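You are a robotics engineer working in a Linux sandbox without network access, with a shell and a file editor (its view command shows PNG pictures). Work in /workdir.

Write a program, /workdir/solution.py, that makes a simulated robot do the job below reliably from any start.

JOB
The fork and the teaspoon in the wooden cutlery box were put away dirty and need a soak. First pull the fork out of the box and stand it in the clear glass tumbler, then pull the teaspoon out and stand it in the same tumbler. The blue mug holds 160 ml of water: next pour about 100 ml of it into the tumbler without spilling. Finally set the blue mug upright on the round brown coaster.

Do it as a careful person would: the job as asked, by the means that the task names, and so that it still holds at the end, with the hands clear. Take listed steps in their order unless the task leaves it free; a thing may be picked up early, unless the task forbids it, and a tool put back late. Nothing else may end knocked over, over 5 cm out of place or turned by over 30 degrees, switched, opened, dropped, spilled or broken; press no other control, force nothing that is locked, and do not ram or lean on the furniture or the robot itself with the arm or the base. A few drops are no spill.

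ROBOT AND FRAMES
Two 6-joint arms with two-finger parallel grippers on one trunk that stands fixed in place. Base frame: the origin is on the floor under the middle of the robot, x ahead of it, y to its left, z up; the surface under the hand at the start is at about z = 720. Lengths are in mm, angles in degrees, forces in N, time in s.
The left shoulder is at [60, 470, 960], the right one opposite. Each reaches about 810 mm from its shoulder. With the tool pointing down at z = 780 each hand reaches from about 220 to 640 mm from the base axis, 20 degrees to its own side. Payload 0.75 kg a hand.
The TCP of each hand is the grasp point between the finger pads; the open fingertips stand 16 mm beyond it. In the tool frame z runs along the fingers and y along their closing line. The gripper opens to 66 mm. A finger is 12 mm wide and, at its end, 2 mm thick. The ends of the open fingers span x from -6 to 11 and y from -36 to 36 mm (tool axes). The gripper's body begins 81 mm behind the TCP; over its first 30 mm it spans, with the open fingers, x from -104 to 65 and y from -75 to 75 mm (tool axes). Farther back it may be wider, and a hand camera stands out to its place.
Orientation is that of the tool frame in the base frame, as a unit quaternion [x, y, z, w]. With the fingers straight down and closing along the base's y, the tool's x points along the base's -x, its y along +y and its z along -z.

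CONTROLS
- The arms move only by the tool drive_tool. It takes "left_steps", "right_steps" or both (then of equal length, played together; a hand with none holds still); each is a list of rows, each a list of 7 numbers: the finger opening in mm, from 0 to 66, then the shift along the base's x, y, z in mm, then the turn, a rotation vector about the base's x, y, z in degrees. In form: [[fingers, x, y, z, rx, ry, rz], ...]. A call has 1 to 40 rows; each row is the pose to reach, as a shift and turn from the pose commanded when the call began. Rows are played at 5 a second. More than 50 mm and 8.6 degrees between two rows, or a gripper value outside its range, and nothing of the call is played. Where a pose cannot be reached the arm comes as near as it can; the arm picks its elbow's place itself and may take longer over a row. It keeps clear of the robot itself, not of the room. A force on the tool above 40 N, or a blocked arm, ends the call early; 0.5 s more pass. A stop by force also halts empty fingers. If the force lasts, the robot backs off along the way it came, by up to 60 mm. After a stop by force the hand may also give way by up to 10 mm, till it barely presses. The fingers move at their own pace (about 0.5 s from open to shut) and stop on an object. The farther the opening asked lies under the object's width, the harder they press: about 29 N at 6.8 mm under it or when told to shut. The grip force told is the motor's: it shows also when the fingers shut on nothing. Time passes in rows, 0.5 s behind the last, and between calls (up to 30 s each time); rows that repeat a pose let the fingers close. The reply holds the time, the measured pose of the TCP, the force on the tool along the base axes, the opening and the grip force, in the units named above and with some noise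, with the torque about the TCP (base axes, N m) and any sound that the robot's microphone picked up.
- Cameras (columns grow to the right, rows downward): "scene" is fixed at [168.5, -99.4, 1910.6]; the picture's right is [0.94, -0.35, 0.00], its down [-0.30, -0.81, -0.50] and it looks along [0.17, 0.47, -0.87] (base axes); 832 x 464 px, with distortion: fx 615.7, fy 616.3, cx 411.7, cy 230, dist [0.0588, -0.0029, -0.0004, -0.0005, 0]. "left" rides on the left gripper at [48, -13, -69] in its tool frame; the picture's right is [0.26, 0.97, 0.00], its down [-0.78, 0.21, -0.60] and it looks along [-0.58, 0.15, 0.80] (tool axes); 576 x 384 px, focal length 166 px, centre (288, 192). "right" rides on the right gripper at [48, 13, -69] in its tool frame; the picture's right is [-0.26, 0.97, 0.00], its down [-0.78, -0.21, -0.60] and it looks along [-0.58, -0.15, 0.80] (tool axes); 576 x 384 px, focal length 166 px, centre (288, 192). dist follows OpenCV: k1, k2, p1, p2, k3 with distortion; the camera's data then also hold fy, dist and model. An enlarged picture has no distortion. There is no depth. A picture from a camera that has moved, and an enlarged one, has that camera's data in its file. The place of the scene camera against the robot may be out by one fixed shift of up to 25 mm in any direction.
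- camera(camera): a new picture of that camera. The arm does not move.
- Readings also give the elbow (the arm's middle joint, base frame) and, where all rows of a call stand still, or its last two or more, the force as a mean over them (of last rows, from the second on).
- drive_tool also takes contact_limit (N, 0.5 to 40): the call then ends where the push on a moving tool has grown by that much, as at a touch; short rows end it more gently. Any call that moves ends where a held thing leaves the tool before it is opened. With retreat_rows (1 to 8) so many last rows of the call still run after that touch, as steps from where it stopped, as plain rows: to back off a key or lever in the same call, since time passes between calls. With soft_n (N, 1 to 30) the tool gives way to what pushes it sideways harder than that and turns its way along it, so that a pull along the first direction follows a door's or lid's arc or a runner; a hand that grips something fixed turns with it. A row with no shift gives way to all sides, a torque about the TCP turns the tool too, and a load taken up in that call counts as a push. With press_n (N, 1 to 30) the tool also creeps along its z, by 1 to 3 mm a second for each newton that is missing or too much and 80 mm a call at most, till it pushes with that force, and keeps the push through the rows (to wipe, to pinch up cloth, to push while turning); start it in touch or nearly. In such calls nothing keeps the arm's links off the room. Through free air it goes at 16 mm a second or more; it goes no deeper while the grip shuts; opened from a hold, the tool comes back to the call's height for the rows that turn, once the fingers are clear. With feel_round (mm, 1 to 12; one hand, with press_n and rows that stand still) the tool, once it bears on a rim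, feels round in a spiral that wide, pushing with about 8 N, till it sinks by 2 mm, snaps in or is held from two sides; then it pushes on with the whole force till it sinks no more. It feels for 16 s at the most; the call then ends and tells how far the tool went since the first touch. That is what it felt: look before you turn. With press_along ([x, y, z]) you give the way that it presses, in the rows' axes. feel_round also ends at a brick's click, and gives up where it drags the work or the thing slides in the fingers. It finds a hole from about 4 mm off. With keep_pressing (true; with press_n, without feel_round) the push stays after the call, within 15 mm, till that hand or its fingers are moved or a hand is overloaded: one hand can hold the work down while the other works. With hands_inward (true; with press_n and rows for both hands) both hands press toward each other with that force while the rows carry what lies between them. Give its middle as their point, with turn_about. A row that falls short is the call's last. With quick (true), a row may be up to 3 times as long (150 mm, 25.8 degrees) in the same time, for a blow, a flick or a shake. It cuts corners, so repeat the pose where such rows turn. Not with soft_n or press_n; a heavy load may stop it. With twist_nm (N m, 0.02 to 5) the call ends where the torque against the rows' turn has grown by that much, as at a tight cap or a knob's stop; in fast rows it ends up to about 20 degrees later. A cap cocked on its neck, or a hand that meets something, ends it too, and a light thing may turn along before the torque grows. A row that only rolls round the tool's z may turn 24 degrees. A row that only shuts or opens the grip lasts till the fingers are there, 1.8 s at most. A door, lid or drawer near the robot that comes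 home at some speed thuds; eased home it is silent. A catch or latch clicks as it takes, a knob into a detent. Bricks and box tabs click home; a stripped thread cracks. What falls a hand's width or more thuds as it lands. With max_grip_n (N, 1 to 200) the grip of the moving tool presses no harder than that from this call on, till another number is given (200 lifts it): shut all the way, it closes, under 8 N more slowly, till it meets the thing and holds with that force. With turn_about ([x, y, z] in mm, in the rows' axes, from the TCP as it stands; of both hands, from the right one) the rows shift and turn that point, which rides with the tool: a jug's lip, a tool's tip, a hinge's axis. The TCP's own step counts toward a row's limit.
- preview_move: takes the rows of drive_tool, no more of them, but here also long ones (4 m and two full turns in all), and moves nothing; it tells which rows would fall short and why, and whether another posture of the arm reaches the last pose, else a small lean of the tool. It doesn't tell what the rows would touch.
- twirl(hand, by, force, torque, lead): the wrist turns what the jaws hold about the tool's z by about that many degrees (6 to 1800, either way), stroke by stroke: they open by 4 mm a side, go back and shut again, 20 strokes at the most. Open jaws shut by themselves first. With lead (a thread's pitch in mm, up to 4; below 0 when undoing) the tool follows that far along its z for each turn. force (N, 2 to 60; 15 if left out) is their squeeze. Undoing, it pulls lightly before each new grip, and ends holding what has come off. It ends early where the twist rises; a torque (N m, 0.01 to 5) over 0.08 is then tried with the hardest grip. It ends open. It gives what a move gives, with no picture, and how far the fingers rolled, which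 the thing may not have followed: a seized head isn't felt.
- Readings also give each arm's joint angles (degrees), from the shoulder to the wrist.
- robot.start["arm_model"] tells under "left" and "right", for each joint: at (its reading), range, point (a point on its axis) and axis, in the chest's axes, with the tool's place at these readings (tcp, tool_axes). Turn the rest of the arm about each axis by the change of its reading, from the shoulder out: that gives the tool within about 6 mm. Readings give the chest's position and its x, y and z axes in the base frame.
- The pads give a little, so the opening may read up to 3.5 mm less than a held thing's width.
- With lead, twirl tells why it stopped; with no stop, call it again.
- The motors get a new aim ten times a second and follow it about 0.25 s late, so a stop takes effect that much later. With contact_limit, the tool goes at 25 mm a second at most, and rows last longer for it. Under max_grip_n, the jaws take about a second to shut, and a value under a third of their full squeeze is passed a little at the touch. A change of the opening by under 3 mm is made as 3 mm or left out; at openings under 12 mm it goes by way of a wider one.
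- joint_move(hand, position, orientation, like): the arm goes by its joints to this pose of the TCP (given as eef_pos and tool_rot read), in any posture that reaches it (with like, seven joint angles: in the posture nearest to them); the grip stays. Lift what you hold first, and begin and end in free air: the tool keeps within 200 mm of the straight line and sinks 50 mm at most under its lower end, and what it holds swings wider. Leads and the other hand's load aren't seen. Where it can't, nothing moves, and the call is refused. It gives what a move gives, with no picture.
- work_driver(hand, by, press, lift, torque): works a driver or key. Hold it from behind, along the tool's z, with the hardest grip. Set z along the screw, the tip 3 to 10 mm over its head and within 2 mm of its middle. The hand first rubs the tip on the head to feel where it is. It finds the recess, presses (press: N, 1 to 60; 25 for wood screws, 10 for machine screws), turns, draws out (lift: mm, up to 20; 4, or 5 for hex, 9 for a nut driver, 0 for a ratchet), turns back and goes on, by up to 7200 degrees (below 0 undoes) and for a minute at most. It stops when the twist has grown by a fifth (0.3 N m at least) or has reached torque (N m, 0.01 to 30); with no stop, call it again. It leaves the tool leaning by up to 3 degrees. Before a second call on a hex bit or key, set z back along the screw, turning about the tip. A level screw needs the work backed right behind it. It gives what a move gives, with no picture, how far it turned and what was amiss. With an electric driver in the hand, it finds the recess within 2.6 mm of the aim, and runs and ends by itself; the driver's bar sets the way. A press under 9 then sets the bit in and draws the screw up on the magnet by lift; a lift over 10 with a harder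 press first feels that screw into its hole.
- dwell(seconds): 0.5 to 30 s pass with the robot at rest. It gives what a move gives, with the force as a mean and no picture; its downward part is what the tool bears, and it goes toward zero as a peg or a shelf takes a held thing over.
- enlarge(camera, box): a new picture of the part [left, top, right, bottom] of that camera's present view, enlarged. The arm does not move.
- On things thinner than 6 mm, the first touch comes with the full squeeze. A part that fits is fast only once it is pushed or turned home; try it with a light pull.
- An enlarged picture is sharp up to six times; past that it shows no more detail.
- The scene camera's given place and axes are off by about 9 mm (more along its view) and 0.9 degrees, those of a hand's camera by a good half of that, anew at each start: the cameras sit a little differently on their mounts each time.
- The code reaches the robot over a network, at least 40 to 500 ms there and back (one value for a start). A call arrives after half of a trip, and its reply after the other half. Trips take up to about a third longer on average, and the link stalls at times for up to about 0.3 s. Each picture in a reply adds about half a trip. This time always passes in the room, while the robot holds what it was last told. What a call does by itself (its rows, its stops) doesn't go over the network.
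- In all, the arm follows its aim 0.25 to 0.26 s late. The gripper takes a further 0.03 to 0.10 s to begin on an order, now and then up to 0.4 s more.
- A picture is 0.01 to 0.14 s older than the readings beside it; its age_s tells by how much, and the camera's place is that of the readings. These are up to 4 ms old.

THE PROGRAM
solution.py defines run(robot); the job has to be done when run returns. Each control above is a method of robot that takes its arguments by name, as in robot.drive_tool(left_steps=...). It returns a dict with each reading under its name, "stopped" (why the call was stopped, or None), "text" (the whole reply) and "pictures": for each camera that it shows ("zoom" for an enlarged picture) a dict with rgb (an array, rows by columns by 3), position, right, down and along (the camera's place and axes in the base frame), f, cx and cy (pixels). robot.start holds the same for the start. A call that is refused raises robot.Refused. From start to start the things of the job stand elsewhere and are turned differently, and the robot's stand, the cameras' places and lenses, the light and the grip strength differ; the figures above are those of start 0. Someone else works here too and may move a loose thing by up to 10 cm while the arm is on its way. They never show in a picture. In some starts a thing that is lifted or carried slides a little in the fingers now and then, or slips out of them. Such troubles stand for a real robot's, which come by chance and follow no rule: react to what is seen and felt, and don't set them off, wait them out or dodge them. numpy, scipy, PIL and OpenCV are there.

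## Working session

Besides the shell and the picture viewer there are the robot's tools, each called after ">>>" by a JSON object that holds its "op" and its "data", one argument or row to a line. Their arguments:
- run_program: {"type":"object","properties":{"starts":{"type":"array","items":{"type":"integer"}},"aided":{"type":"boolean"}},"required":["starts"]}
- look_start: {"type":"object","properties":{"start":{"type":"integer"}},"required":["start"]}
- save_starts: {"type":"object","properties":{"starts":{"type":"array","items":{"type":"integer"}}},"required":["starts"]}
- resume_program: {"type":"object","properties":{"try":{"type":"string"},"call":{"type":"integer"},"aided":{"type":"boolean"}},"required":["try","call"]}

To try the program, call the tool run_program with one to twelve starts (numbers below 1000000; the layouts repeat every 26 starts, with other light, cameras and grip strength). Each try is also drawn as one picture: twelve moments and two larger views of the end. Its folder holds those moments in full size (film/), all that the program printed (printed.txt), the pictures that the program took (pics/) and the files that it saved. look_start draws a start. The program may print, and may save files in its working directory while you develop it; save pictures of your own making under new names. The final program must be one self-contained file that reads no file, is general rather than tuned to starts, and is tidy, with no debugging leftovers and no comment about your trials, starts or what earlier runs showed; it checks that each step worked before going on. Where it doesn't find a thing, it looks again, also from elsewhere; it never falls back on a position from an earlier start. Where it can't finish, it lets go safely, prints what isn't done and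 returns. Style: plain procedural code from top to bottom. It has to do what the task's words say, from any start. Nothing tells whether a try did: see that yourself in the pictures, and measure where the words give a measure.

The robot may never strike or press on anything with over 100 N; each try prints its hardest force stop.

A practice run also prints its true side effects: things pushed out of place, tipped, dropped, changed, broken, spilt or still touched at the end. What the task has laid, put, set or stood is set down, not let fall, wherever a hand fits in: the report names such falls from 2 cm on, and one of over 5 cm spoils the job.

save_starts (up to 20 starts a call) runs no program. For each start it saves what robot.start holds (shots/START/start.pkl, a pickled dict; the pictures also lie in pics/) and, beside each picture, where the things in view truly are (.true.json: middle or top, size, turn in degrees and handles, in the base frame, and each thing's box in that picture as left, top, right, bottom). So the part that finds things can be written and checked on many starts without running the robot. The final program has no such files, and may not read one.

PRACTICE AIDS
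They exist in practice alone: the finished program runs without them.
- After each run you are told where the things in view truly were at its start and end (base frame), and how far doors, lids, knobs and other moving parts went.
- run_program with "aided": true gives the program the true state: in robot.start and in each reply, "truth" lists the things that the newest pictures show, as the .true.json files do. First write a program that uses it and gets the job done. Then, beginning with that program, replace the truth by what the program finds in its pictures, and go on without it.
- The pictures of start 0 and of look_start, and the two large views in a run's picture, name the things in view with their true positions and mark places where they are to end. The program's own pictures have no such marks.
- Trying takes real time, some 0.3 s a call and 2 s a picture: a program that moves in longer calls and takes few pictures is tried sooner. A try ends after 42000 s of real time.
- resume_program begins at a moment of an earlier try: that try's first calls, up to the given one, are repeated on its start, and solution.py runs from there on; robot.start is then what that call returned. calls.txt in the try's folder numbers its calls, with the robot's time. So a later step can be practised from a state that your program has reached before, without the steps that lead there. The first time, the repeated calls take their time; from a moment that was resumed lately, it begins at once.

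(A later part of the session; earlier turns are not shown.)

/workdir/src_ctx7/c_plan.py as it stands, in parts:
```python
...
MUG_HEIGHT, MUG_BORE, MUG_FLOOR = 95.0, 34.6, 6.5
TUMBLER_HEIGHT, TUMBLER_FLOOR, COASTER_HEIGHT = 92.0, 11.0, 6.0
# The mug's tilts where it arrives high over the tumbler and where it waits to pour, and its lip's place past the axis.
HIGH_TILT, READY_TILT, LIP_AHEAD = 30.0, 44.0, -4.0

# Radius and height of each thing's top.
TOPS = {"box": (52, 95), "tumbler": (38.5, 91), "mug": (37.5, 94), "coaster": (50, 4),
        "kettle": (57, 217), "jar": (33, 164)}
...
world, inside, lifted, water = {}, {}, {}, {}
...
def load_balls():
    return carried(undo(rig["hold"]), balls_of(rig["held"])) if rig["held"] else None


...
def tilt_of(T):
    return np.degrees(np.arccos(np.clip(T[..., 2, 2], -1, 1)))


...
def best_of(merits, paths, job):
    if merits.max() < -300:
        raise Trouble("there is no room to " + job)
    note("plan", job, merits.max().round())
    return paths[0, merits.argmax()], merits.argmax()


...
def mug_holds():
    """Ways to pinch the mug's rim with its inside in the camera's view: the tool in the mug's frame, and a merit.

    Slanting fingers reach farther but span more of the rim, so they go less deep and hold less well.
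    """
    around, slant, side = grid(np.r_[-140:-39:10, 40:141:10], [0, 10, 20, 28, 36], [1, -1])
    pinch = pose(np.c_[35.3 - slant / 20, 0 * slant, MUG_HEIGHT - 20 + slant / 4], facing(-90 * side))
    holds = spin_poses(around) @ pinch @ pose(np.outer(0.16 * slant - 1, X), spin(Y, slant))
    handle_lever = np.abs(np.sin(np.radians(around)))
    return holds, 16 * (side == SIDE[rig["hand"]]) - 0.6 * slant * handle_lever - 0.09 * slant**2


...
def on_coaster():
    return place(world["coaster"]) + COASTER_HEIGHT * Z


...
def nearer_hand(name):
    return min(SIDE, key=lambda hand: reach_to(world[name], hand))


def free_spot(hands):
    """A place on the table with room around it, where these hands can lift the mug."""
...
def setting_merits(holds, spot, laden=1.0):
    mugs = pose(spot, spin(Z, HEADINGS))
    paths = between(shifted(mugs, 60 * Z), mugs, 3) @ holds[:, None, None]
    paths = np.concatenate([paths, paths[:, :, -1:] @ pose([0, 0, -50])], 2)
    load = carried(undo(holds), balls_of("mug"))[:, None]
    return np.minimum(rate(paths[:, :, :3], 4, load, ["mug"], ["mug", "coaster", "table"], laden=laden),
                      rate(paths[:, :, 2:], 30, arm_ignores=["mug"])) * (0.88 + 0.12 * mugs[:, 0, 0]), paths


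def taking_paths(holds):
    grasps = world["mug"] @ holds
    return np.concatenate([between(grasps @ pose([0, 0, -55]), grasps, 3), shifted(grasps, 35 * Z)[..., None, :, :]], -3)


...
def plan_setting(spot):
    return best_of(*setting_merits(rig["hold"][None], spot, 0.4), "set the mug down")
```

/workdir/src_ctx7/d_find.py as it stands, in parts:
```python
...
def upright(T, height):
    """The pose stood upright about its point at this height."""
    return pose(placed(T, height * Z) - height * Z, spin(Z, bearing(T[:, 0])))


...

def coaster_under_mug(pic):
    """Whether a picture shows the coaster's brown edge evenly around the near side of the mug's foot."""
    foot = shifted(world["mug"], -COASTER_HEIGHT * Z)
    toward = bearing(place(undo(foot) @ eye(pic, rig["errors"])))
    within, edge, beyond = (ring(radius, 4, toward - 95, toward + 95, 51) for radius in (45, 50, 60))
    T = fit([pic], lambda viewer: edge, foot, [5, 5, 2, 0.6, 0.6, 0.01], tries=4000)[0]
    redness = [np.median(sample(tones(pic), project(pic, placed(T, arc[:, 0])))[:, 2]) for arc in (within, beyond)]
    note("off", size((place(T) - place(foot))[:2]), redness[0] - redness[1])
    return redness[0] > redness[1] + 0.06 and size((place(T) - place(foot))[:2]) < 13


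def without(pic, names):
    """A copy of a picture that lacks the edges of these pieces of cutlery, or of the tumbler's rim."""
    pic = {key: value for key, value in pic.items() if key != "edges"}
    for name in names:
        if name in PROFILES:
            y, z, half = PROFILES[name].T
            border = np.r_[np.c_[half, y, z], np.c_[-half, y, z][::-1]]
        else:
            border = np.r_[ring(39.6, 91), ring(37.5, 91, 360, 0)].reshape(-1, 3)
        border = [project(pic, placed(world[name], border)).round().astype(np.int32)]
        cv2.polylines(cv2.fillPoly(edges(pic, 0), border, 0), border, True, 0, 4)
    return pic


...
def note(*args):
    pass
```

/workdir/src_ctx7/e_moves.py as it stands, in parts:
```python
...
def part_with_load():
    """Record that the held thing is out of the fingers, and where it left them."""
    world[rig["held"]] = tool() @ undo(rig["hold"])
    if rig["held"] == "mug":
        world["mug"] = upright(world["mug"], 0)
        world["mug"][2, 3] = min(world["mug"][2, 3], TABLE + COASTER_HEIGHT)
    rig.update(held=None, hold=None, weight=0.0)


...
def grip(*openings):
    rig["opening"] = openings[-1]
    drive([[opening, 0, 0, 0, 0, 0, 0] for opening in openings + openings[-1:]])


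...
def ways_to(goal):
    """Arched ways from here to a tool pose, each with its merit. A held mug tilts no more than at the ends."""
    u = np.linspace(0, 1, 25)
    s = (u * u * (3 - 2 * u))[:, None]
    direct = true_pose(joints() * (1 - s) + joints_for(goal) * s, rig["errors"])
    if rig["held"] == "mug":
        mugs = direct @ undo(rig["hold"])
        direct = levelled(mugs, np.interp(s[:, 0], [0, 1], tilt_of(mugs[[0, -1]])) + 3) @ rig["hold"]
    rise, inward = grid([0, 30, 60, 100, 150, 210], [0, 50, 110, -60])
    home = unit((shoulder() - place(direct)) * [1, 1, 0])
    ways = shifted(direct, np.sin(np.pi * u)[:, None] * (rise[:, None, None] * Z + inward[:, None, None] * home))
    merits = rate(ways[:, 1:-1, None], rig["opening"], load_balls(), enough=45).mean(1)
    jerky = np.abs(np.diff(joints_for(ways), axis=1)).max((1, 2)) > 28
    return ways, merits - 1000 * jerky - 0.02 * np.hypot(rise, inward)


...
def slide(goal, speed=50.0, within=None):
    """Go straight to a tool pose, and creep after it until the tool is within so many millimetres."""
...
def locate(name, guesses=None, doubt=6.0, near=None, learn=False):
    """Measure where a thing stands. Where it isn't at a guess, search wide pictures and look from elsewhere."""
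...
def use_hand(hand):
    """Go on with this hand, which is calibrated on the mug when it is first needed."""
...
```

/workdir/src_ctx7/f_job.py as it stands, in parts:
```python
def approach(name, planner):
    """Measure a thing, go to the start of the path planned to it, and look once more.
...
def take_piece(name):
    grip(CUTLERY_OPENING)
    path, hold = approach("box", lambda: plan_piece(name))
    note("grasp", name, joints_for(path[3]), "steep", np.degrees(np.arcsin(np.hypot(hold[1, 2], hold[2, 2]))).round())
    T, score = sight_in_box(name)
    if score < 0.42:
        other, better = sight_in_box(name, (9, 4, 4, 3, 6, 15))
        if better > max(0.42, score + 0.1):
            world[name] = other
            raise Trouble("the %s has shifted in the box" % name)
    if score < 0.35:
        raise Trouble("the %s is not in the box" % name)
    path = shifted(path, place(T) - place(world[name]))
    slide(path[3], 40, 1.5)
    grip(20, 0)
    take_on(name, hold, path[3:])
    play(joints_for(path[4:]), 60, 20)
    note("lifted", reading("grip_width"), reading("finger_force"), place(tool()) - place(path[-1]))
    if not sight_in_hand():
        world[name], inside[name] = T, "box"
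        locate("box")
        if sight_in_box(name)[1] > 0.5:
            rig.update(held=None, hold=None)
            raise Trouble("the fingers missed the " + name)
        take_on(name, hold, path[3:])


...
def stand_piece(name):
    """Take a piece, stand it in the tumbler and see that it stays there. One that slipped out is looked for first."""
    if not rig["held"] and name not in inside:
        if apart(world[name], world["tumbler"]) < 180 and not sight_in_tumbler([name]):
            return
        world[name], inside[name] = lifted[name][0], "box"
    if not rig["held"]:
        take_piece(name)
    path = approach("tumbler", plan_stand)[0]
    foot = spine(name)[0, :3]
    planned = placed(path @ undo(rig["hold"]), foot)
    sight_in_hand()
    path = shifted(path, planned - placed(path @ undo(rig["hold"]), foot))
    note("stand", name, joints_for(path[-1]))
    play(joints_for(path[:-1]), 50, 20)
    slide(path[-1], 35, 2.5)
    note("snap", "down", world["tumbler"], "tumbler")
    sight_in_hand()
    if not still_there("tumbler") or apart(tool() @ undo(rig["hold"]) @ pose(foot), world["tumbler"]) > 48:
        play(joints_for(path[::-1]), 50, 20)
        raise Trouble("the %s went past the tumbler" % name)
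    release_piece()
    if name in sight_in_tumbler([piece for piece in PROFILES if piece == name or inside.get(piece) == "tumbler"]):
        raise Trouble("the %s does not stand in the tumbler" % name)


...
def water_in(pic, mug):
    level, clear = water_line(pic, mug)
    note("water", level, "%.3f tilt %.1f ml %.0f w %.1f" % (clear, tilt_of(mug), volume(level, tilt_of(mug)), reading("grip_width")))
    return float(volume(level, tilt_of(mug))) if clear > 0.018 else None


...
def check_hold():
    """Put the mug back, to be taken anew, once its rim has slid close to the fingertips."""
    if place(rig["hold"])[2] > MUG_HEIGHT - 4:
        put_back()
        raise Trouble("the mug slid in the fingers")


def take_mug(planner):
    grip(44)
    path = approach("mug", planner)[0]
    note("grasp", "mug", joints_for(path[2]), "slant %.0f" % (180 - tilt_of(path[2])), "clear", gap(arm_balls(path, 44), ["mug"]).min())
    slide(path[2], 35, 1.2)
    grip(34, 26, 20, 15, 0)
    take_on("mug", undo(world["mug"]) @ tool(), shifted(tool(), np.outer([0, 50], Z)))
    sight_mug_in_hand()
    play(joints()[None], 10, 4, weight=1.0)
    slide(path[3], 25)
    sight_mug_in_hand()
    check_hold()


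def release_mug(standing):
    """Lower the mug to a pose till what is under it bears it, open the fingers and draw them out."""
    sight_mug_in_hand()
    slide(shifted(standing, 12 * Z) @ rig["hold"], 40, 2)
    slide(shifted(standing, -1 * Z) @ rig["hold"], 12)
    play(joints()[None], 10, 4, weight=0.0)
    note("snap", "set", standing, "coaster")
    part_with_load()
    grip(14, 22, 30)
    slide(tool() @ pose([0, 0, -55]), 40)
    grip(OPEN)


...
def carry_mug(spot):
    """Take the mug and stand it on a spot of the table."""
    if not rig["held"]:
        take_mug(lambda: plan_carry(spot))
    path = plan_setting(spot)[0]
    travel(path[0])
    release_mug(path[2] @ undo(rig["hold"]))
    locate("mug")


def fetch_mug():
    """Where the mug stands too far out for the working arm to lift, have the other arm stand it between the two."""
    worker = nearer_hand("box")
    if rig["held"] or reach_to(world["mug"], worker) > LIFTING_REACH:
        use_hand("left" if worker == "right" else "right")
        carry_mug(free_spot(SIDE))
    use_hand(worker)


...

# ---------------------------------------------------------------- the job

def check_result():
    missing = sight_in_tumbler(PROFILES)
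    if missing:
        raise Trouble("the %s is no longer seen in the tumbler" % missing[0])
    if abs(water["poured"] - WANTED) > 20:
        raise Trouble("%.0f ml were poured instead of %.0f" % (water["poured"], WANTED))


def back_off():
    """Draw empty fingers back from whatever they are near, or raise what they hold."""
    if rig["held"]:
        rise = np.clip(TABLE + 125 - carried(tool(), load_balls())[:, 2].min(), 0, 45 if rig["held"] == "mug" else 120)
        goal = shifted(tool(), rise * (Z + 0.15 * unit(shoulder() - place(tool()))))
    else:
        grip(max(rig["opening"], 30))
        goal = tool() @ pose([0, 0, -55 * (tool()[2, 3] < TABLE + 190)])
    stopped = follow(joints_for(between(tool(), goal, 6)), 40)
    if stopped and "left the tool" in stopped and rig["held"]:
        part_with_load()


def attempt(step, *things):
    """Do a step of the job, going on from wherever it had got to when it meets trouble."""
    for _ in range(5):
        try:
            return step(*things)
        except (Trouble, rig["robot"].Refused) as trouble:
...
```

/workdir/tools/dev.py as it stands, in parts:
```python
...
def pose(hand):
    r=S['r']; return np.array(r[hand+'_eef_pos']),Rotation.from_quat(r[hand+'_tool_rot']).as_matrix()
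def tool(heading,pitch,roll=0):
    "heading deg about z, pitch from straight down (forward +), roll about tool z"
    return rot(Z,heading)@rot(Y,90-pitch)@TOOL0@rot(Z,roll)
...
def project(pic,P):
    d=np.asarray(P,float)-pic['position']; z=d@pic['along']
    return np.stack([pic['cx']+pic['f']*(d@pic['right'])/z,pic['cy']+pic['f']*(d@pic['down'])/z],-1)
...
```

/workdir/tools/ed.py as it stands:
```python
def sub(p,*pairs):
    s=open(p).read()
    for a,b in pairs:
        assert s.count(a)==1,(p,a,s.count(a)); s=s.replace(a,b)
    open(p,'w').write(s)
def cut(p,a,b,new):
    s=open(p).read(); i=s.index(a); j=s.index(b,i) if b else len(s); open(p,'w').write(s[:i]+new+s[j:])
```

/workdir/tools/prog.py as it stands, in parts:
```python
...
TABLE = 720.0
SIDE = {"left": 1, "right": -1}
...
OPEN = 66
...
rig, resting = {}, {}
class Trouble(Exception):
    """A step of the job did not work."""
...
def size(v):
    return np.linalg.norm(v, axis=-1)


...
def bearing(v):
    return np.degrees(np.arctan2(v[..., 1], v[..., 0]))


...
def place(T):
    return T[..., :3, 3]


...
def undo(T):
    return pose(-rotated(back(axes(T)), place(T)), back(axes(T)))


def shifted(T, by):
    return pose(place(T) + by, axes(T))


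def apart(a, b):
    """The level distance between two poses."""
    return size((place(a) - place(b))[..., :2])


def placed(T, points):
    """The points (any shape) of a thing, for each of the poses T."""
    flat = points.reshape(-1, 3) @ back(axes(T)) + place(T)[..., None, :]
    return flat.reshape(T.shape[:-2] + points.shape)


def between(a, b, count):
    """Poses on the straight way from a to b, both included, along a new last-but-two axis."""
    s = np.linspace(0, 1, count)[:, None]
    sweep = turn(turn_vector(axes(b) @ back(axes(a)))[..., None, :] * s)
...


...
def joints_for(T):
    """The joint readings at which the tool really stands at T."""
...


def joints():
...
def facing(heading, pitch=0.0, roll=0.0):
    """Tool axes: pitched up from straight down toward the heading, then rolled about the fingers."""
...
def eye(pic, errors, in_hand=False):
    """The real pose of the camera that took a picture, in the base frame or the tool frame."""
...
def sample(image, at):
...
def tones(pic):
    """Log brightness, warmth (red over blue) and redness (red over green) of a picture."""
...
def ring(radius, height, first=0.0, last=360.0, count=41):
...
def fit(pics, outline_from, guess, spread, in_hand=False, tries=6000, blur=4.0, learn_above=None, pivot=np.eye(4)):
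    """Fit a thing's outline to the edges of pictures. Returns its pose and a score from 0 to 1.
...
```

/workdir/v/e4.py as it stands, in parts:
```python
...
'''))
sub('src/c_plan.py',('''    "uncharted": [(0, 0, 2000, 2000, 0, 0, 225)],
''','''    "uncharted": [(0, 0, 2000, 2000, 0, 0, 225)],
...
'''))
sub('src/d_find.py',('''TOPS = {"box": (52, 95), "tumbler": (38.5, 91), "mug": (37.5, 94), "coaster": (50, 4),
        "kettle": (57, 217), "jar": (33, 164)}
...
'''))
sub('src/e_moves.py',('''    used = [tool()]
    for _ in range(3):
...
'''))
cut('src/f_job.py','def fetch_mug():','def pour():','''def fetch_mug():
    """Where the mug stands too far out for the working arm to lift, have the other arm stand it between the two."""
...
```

```bash
cd /workdir && cat > v/e50.py <<'E'
import sys; sys.path.insert(0,'tools')
from ed import *
sub('src/c_plan.py',
('''HIGH_TILT, READY_TILT, LIP_AHEAD = 30.0, 44.0, -4.0
''','''HIGH_TILT, READY_TILT, LIP_AHEAD = 30.0, 44.0, -4.0
# From place to place on the table the mug is carried this low.
CARRY_HEIGHT = 28.0
'''),
('''    pinch = pose(np.c_[35.3 - slant / 20, 0 * slant, MUG_HEIGHT - 20 + slant / 4], facing(-90 * side))
''','''    depth = np.interp(slant, [0, 10, 20, 36], [33, 28, 18, 11])
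    pinch = pose(np.c_[35.3 - slant / 20, 0 * slant, MUG_HEIGHT - depth], facing(-90 * side))
'''),
('''between(shifted(mugs, 60 * Z), mugs, 3)''','''between(shifted(mugs, CARRY_HEIGHT * Z), mugs, 3)'''),
('''    return np.concatenate([between(grasps @ pose([0, 0, -55]), grasps, 3), shifted(grasps, 35 * Z)[..., None, :, :]], -3)
''','''    raised = shifted(grasps, CARRY_HEIGHT * Z)
    return np.concatenate([between(grasps @ pose([0, 0, -68]), grasps, 3), raised[..., None, :, :]], -3)
'''),
('''paths[:, :, -1:] @ pose([0, 0, -50])], 2)
    load''','''paths[:, :, -1:] @ pose([0, 0, -65])], 2)
    load'''),
('''    return best_of(*setting_merits(rig["hold"][None], spot, 0.4), "set the mug down")
''','''    merits, paths = setting_merits(rig["hold"][None], spot, 0.4)
    return best_of(merits - 0.05 * size(joints_for(paths[:, :, 0]) - joints()), paths, "set the mug down")
'''))
sub('src/e_moves.py',
('''    """Arched ways from here to a tool pose, each with its merit. A held mug tilts no more than at the ends."""
''','''    """Level and arched ways from here to a tool pose, each with its merit.

    A held mug neither tilts more nor hangs lower than at the ends, and stays low where there is room for it.
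    """
'''),
('''    if rig["held"] == "mug":
        mugs = direct @ undo(rig["hold"])
        direct = levelled''','''    beneath = ["table", "coaster"] if rig["held"] == "mug" else []
    if beneath:
        mugs = direct @ undo(rig["hold"])
        mugs[:, 2, 3] = np.interp(s[:, 0], [0, 1], mugs[[0, -1], 2, 3])
        direct = levelled'''),
('''load_balls(), enough=45).mean(1)
    jerky''','''load_balls(), load_ignores=beneath, enough=45)
    low = bool(beneath) & (rise == 0) & (merits.min(1) > np.clip(merits[:, [0, -1]].min(1) - 3, 15, 32))
    jerky'''),
('''    return ways, merits - 1000 * jerky - 0.02 * np.hypot(rise, inward)''',
 '''    return ways, merits.mean(1) + low * (25 - 0.2 * np.abs(inward)) - 1000 * jerky - 0.02 * np.hypot(rise, inward)'''))
cut('src/d_find.py','def coaster_under_mug','def without','''def coaster_under_mug(pic):
    """Whether a picture shows the coaster's brown edge around the near side of the mug's foot. Records where."""
    foot = shifted(world["mug"], -COASTER_HEIGHT * Z)
    toward = bearing(place(undo(foot) @ eye(pic, rig["errors"])))
    within, edge, beyond = (ring(radius, 4, toward - 95, toward + 95, 51) for radius in (45, 50, 60))
    T = fit([pic], lambda viewer: edge, foot, [5, 5, 2, 0.6, 0.6, 0.01], tries=4000)[0]
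    redness = [np.median(sample(tones(pic), project(pic, placed(T, arc[:, 0])))[:, 2]) for arc in (within, beyond)]
    note("off", apart(T, foot), redness[0] - redness[1])
    if redness[0] < redness[1] + 0.06:
        return False
    world["coaster"] = upright(T, 4)
    return True


''')
sub('src/f_job.py',
('''    if place(rig["hold"])[2] > MUG_HEIGHT - 4:''','''    if place(rig["hold"])[2] > MUG_HEIGHT - 11 + (180 - tilt_of(rig["hold"])) / 4:'''),
('''np.outer([0, 50], Z)''','''np.outer([0, CARRY_HEIGHT], Z)'''),
('''    slide(tool() @ pose([0, 0, -55]), 40)
    grip(OPEN)''','''    slide(tool() @ pose([0, 0, -68]), 40)
    grip(OPEN)'''),
('''    release_mug(path[2] @ undo(rig["hold"]))
    locate("mug")
''','''    release_mug(path[2] @ undo(rig["hold"]))
'''),
('''        carry_mug(free_spot(SIDE))
''','''        carry_mug(free_spot(SIDE))
        locate("mug")
'''),
('''    if score < 0.35:
        raise''','''    if score < 0.35:
        if name in lifted:
            world[name] = world["tumbler"]
            del inside[name]
        raise'''),
('''def check_result():
''','''def check_result():
    use_hand(nearer_hand("box"))
'''),
('''-55 * (tool()[2, 3] < TABLE + 190)''','''-65 * (tool()[2, 3] < TABLE + 190)'''))
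cut('src/f_job.py','''    if not rig["held"]:
        use_hand(nearer_hand("coaster"))''','''

# ---------------------------------------------------------------- the job''','''    if rig["held"]:
        check_hold()
        path = approach("coaster", lambda: plan_setting(on_coaster()))[0]
        release_mug(path[2] @ undo(rig["hold"]))
    else:
        use_hand(nearer_hand("coaster"))
        if apart(world["mug"], world["coaster"]) > 40 or not coaster_under_mug(locate("mug")):
            locate("coaster", doubt=12)
        carry_mug(on_coaster())
    pic = locate("mug")
    left = water_in(pic, world["mug"])
    if left:
        water["poured"] = water["full"] - left
    if not coaster_under_mug(pic) or apart(world["mug"], world["coaster"]) > 13:
        raise Trouble("the mug does not stand in the middle of the coaster")
''')
E
python3 v/e50.py && python3 tools/build.py v/dev.py && time python3 v/t6.py 2>&1 | cut -c1-260
```

```text
 0 | fork g36/21 v0.9 s29/26 lean 330/   0 | teas g15/18 v0.8 s25/17 lean 120/ 135 | mug g33/16 sl  0 pour 30/22 hd  60 set 45/17 [   8.   23.  128.  -50.   97. -108.] 5.2s
  fetch [312.1 123.3 720. ] [246.8 -13.2 720. ] pinch [ -9.5 -34.   62. ] slant 0 [-57.  35.  95.  -0.  50. 137.] [-65.  43.  79.   0.  58. -25.] 0.0
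 1 | fork g35/ 4 v0.4 s18/23 lean 180/  30 | teas g11/ 5 v0.1 s27/13 lean 240/  35 | mug g34/26 sl 10 pour 20/15 hd 140 set 51/-51 [ 75.  37.  99. -57. 105.  44.] 2.5s
 2 | fork g36/15 v0.9 s11/19 lean 225/  30 | teas g15/15 v0.8 s24/32 lean  90/   0 | mug g51/34 sl 10 pour 25/20 hd 170 set 51/16 [ 71.  16. 145. -86.  80.  62.] 4.3s
  fetch [353. 107. 720.] [284.7  14.9 720. ] pinch [-34.2   8.9  62. ] slant 0 [ -54.   33.   98.    0.   49. -131.] [-67.  46.  72.  -0.  62. 153.] 330.0
 3 | fork g36/11 v0.5 s41/32 lean 180/  30 | teas g13/ 9 v0.4 s30/12 lean 300/  70 | mug g35/14 sl  0 pour 10/18 hd 200 set 37/22 [  75.   22.  131. -117.   64.   60.] 3.5s
 4 | fork g38/20 v0.9 s31/18 lean 240/   0 | teas g16/16 v0.8 s24/37 lean  90/   0 | mug g46/21 sl 10 pour 35/31 hd 160 set 51/28 [ 77.  25. 126. -70.  89.  53.] 4.4s
  fetch [276.3 132.2 720. ] [247.8  24.6 720. ] pinch [-20.6 -28.7  62. ] slant 0 [-62.  30. 105.  -0.  46. 152.] [-63.  38.  88.   0.  54. -13.] 0.0
 5 | fork g36/13 v0.5 s51/19 lean 225/  30 | teas g 9/ 8 v0.4 s30/22 lean 330/  70 | mug g36/16 sl -0 pour 27/16 hd 270 set 41/ 4 [ 42.  24. 125. 122.  59. -59.] 3.6s
 6 | fork g38/21 v0.8 s36/17 lean 180/   0 | teas g16/15 v0.6 s24/39 lean  90/   0 | mug g43/16 sl  0 pour 18/37 hd 150 set 45/15 [ 65.  27. 120. -79.  83.  52.] 3.2s
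 7 | fork g37/19 v0.6 s55/42 lean  75/   0 | teas g17/15 v0.5 s24/24 lean 135/  70 | mug g45/10 sl  0 pour 26/22 hd 180 set 35/26 [  69.   16.  143. -106.   71.   65.] 4.2s
 8 | fork g35/15 v0.5 s25/26 lean 195/   0 | teas g13/15 v0.4 s28/25 lean  15/ 135 | mug g51/15 sl 10 pour 22/10 hd 310 set 49/ 0 [ 21.  44.  84.  76.  91. 131.] 3.1s
 9 | fork g38/21 v0.9 s39/21 lean 225/   0 | teas g16/17 v0.8 s25/18 lean  45/ 180 | mug g45/19 sl  0 pour 30/19 hd 130 set 45/15 [ 77.  31. 111. -53. 101.  55.] 3.6s
10 | fork g38/16 v0.8 s52/27 lean 225/   0 | teas g12/14 v0.5 s29/28 lean  75/   0 | mug g33/16 sl 10 pour 37/26 hd 150 set 38/11 [ 69.  35. 104. -69.  94.  42.] 4.1s
11 | fork g36/26 v0.9 s40/15 lean 255/   0 | teas g15/21 v0.8 s24/26 lean  75/   0 | mug g45/24 sl  0 pour 30/29 hd 160 set 37/30 [ 86.  20. 135. -71.  86.  61.] 4.5s
12 | fork g38/14 v0.6 s53/19 lean 225/ 150 | teas g16/16 v0.8 s27/41 lean 105/   0 | mug g45/14 sl  0 pour 17/35 hd 160 set 40/17 [ 65.  23. 127. -88.  77.  55.] 3.2s
  fetch [249.8  95.7 720. ] [250.4 -11.9 720. ] pinch [ 16.2 -31.4  62. ] slant 0 [-63.  35.  94.  -0.  51.  88.] [-65.  43.  79.   0.  58. -25.] 0.0
14 | fork g36/16 v0.6 s50/26 lean 225/  30 | teas g17/14 v0.5 s27/20 lean  30/ 180 | mug g45/ 4 sl  0 pour 25/16 hd 130 set 45/15 [ 69.  43.  85. -62. 104.  40.] 4.0s
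15 | fork g38/21 v0.9 s40/23 lean 225/   0 | teas g16/16 v0.8 s25/24 lean  30/ 180 | mug g38/33 sl  0 pour 25/16 hd 120 set 45/15 [ 70.  32. 109. -50. 104.  55.] 3.9s
16 | fork g38/21 v0.8 s55/21 lean 255/   0 | teas g16/15 v0.6 s23/ 9 lean 195/ 135 | mug g26/17 sl  0 pour 25/26 hd 150 set 45/12 [ 78.  36.  99. -68.  94.  44.] 3.1s
17 | fork g36/16 v0.6 s35/22 lean 225/  30 | teas g17/15 v0.5 s27/19 lean  45/ 180 | mug g51/ 6 sl 10 pour 24/19 hd 140 set 51/ 8 [ 77.  30. 114. -53. 101.  52.] 3.2s
18 | fork g38/20 v0.9 s37/21 lean 240/  30 | teas g16/17 v0.8 s24/17 lean  60/   0 | mug g33/25 sl  0 pour 32/29 hd 150 set 39/31 [ 83.  24. 126. -64.  91.  57.] 4.2s
19 | fork g36/15 v0.9 s19/29 lean 225/  30 | teas g15/16 v0.8 s27/29 lean  75/   0 | mug g40/34 sl 10 pour 32/31 hd 160 set 51/16 [ 75.  26. 123. -72.  89.  51.] 3.6s
20 | fork g36/15 v0.6 s39/25 lean 150/  30 | teas g17/14 v0.5 s27/30 lean  45/ 135 | mug g43/23 sl  0 pour 18/23 hd 120 set 45/-24 [ 51.  39.  94. -67.  97.  42.] 2.9s
21 | fork g38/15 v0.8 s55/15 lean  45/   0 | teas g16/14 v0.6 s19/31 lean  90/  35 | mug g37/ 9 sl  0 pour 30/22 hd 140 set 40/22 [ 80.  32. 109. -59.  98.  51.] 3.6s
22 | fork g38/16 v0.8 s24/36 lean 210/  30 | teas g12/15 v0.5 s29/21 lean  60/   0 | mug g51/ 9 sl 10 pour 28/27 hd 150 set 38/15 [ 67.  33. 108. -70.  93.  44.] 3.9s
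  fetch [267.7 133.  720. ] [270.8   5.9 720. ] pinch [ 23.8 -26.1  62. ] slant 0 [-57.  32. 101.  -0.  48.  79.] [-62.  43.  79.   0.  58. -12.] 0.0
24 | fork g36/14 v0.4 s27/21 lean  75/   0 | teas g17/ 5 v0.5 s24/38 lean 120/   0 | mug g34/ 1 sl  0 pour 29/27 hd 170 set 35/-51 [270.8   5.9 720. ] 0left REGRIP slant 28 take 22/15 set 11 [-76.  63.  46.  85.  64. 160.] 2.6s
25 | fork g37/17 v0.6 s13/13 lean 240/   0 | teas g17/16 v0.5 s19/20 lean   0/ 180 | mug g45/33 sl -0 pour 33/12 hd 300 set 29/ 5 [ 24.  44.  84.  77.  88. -33.] 2.8s
real	1m33.174s
user	2m24.724s
sys	0m1.170s
```

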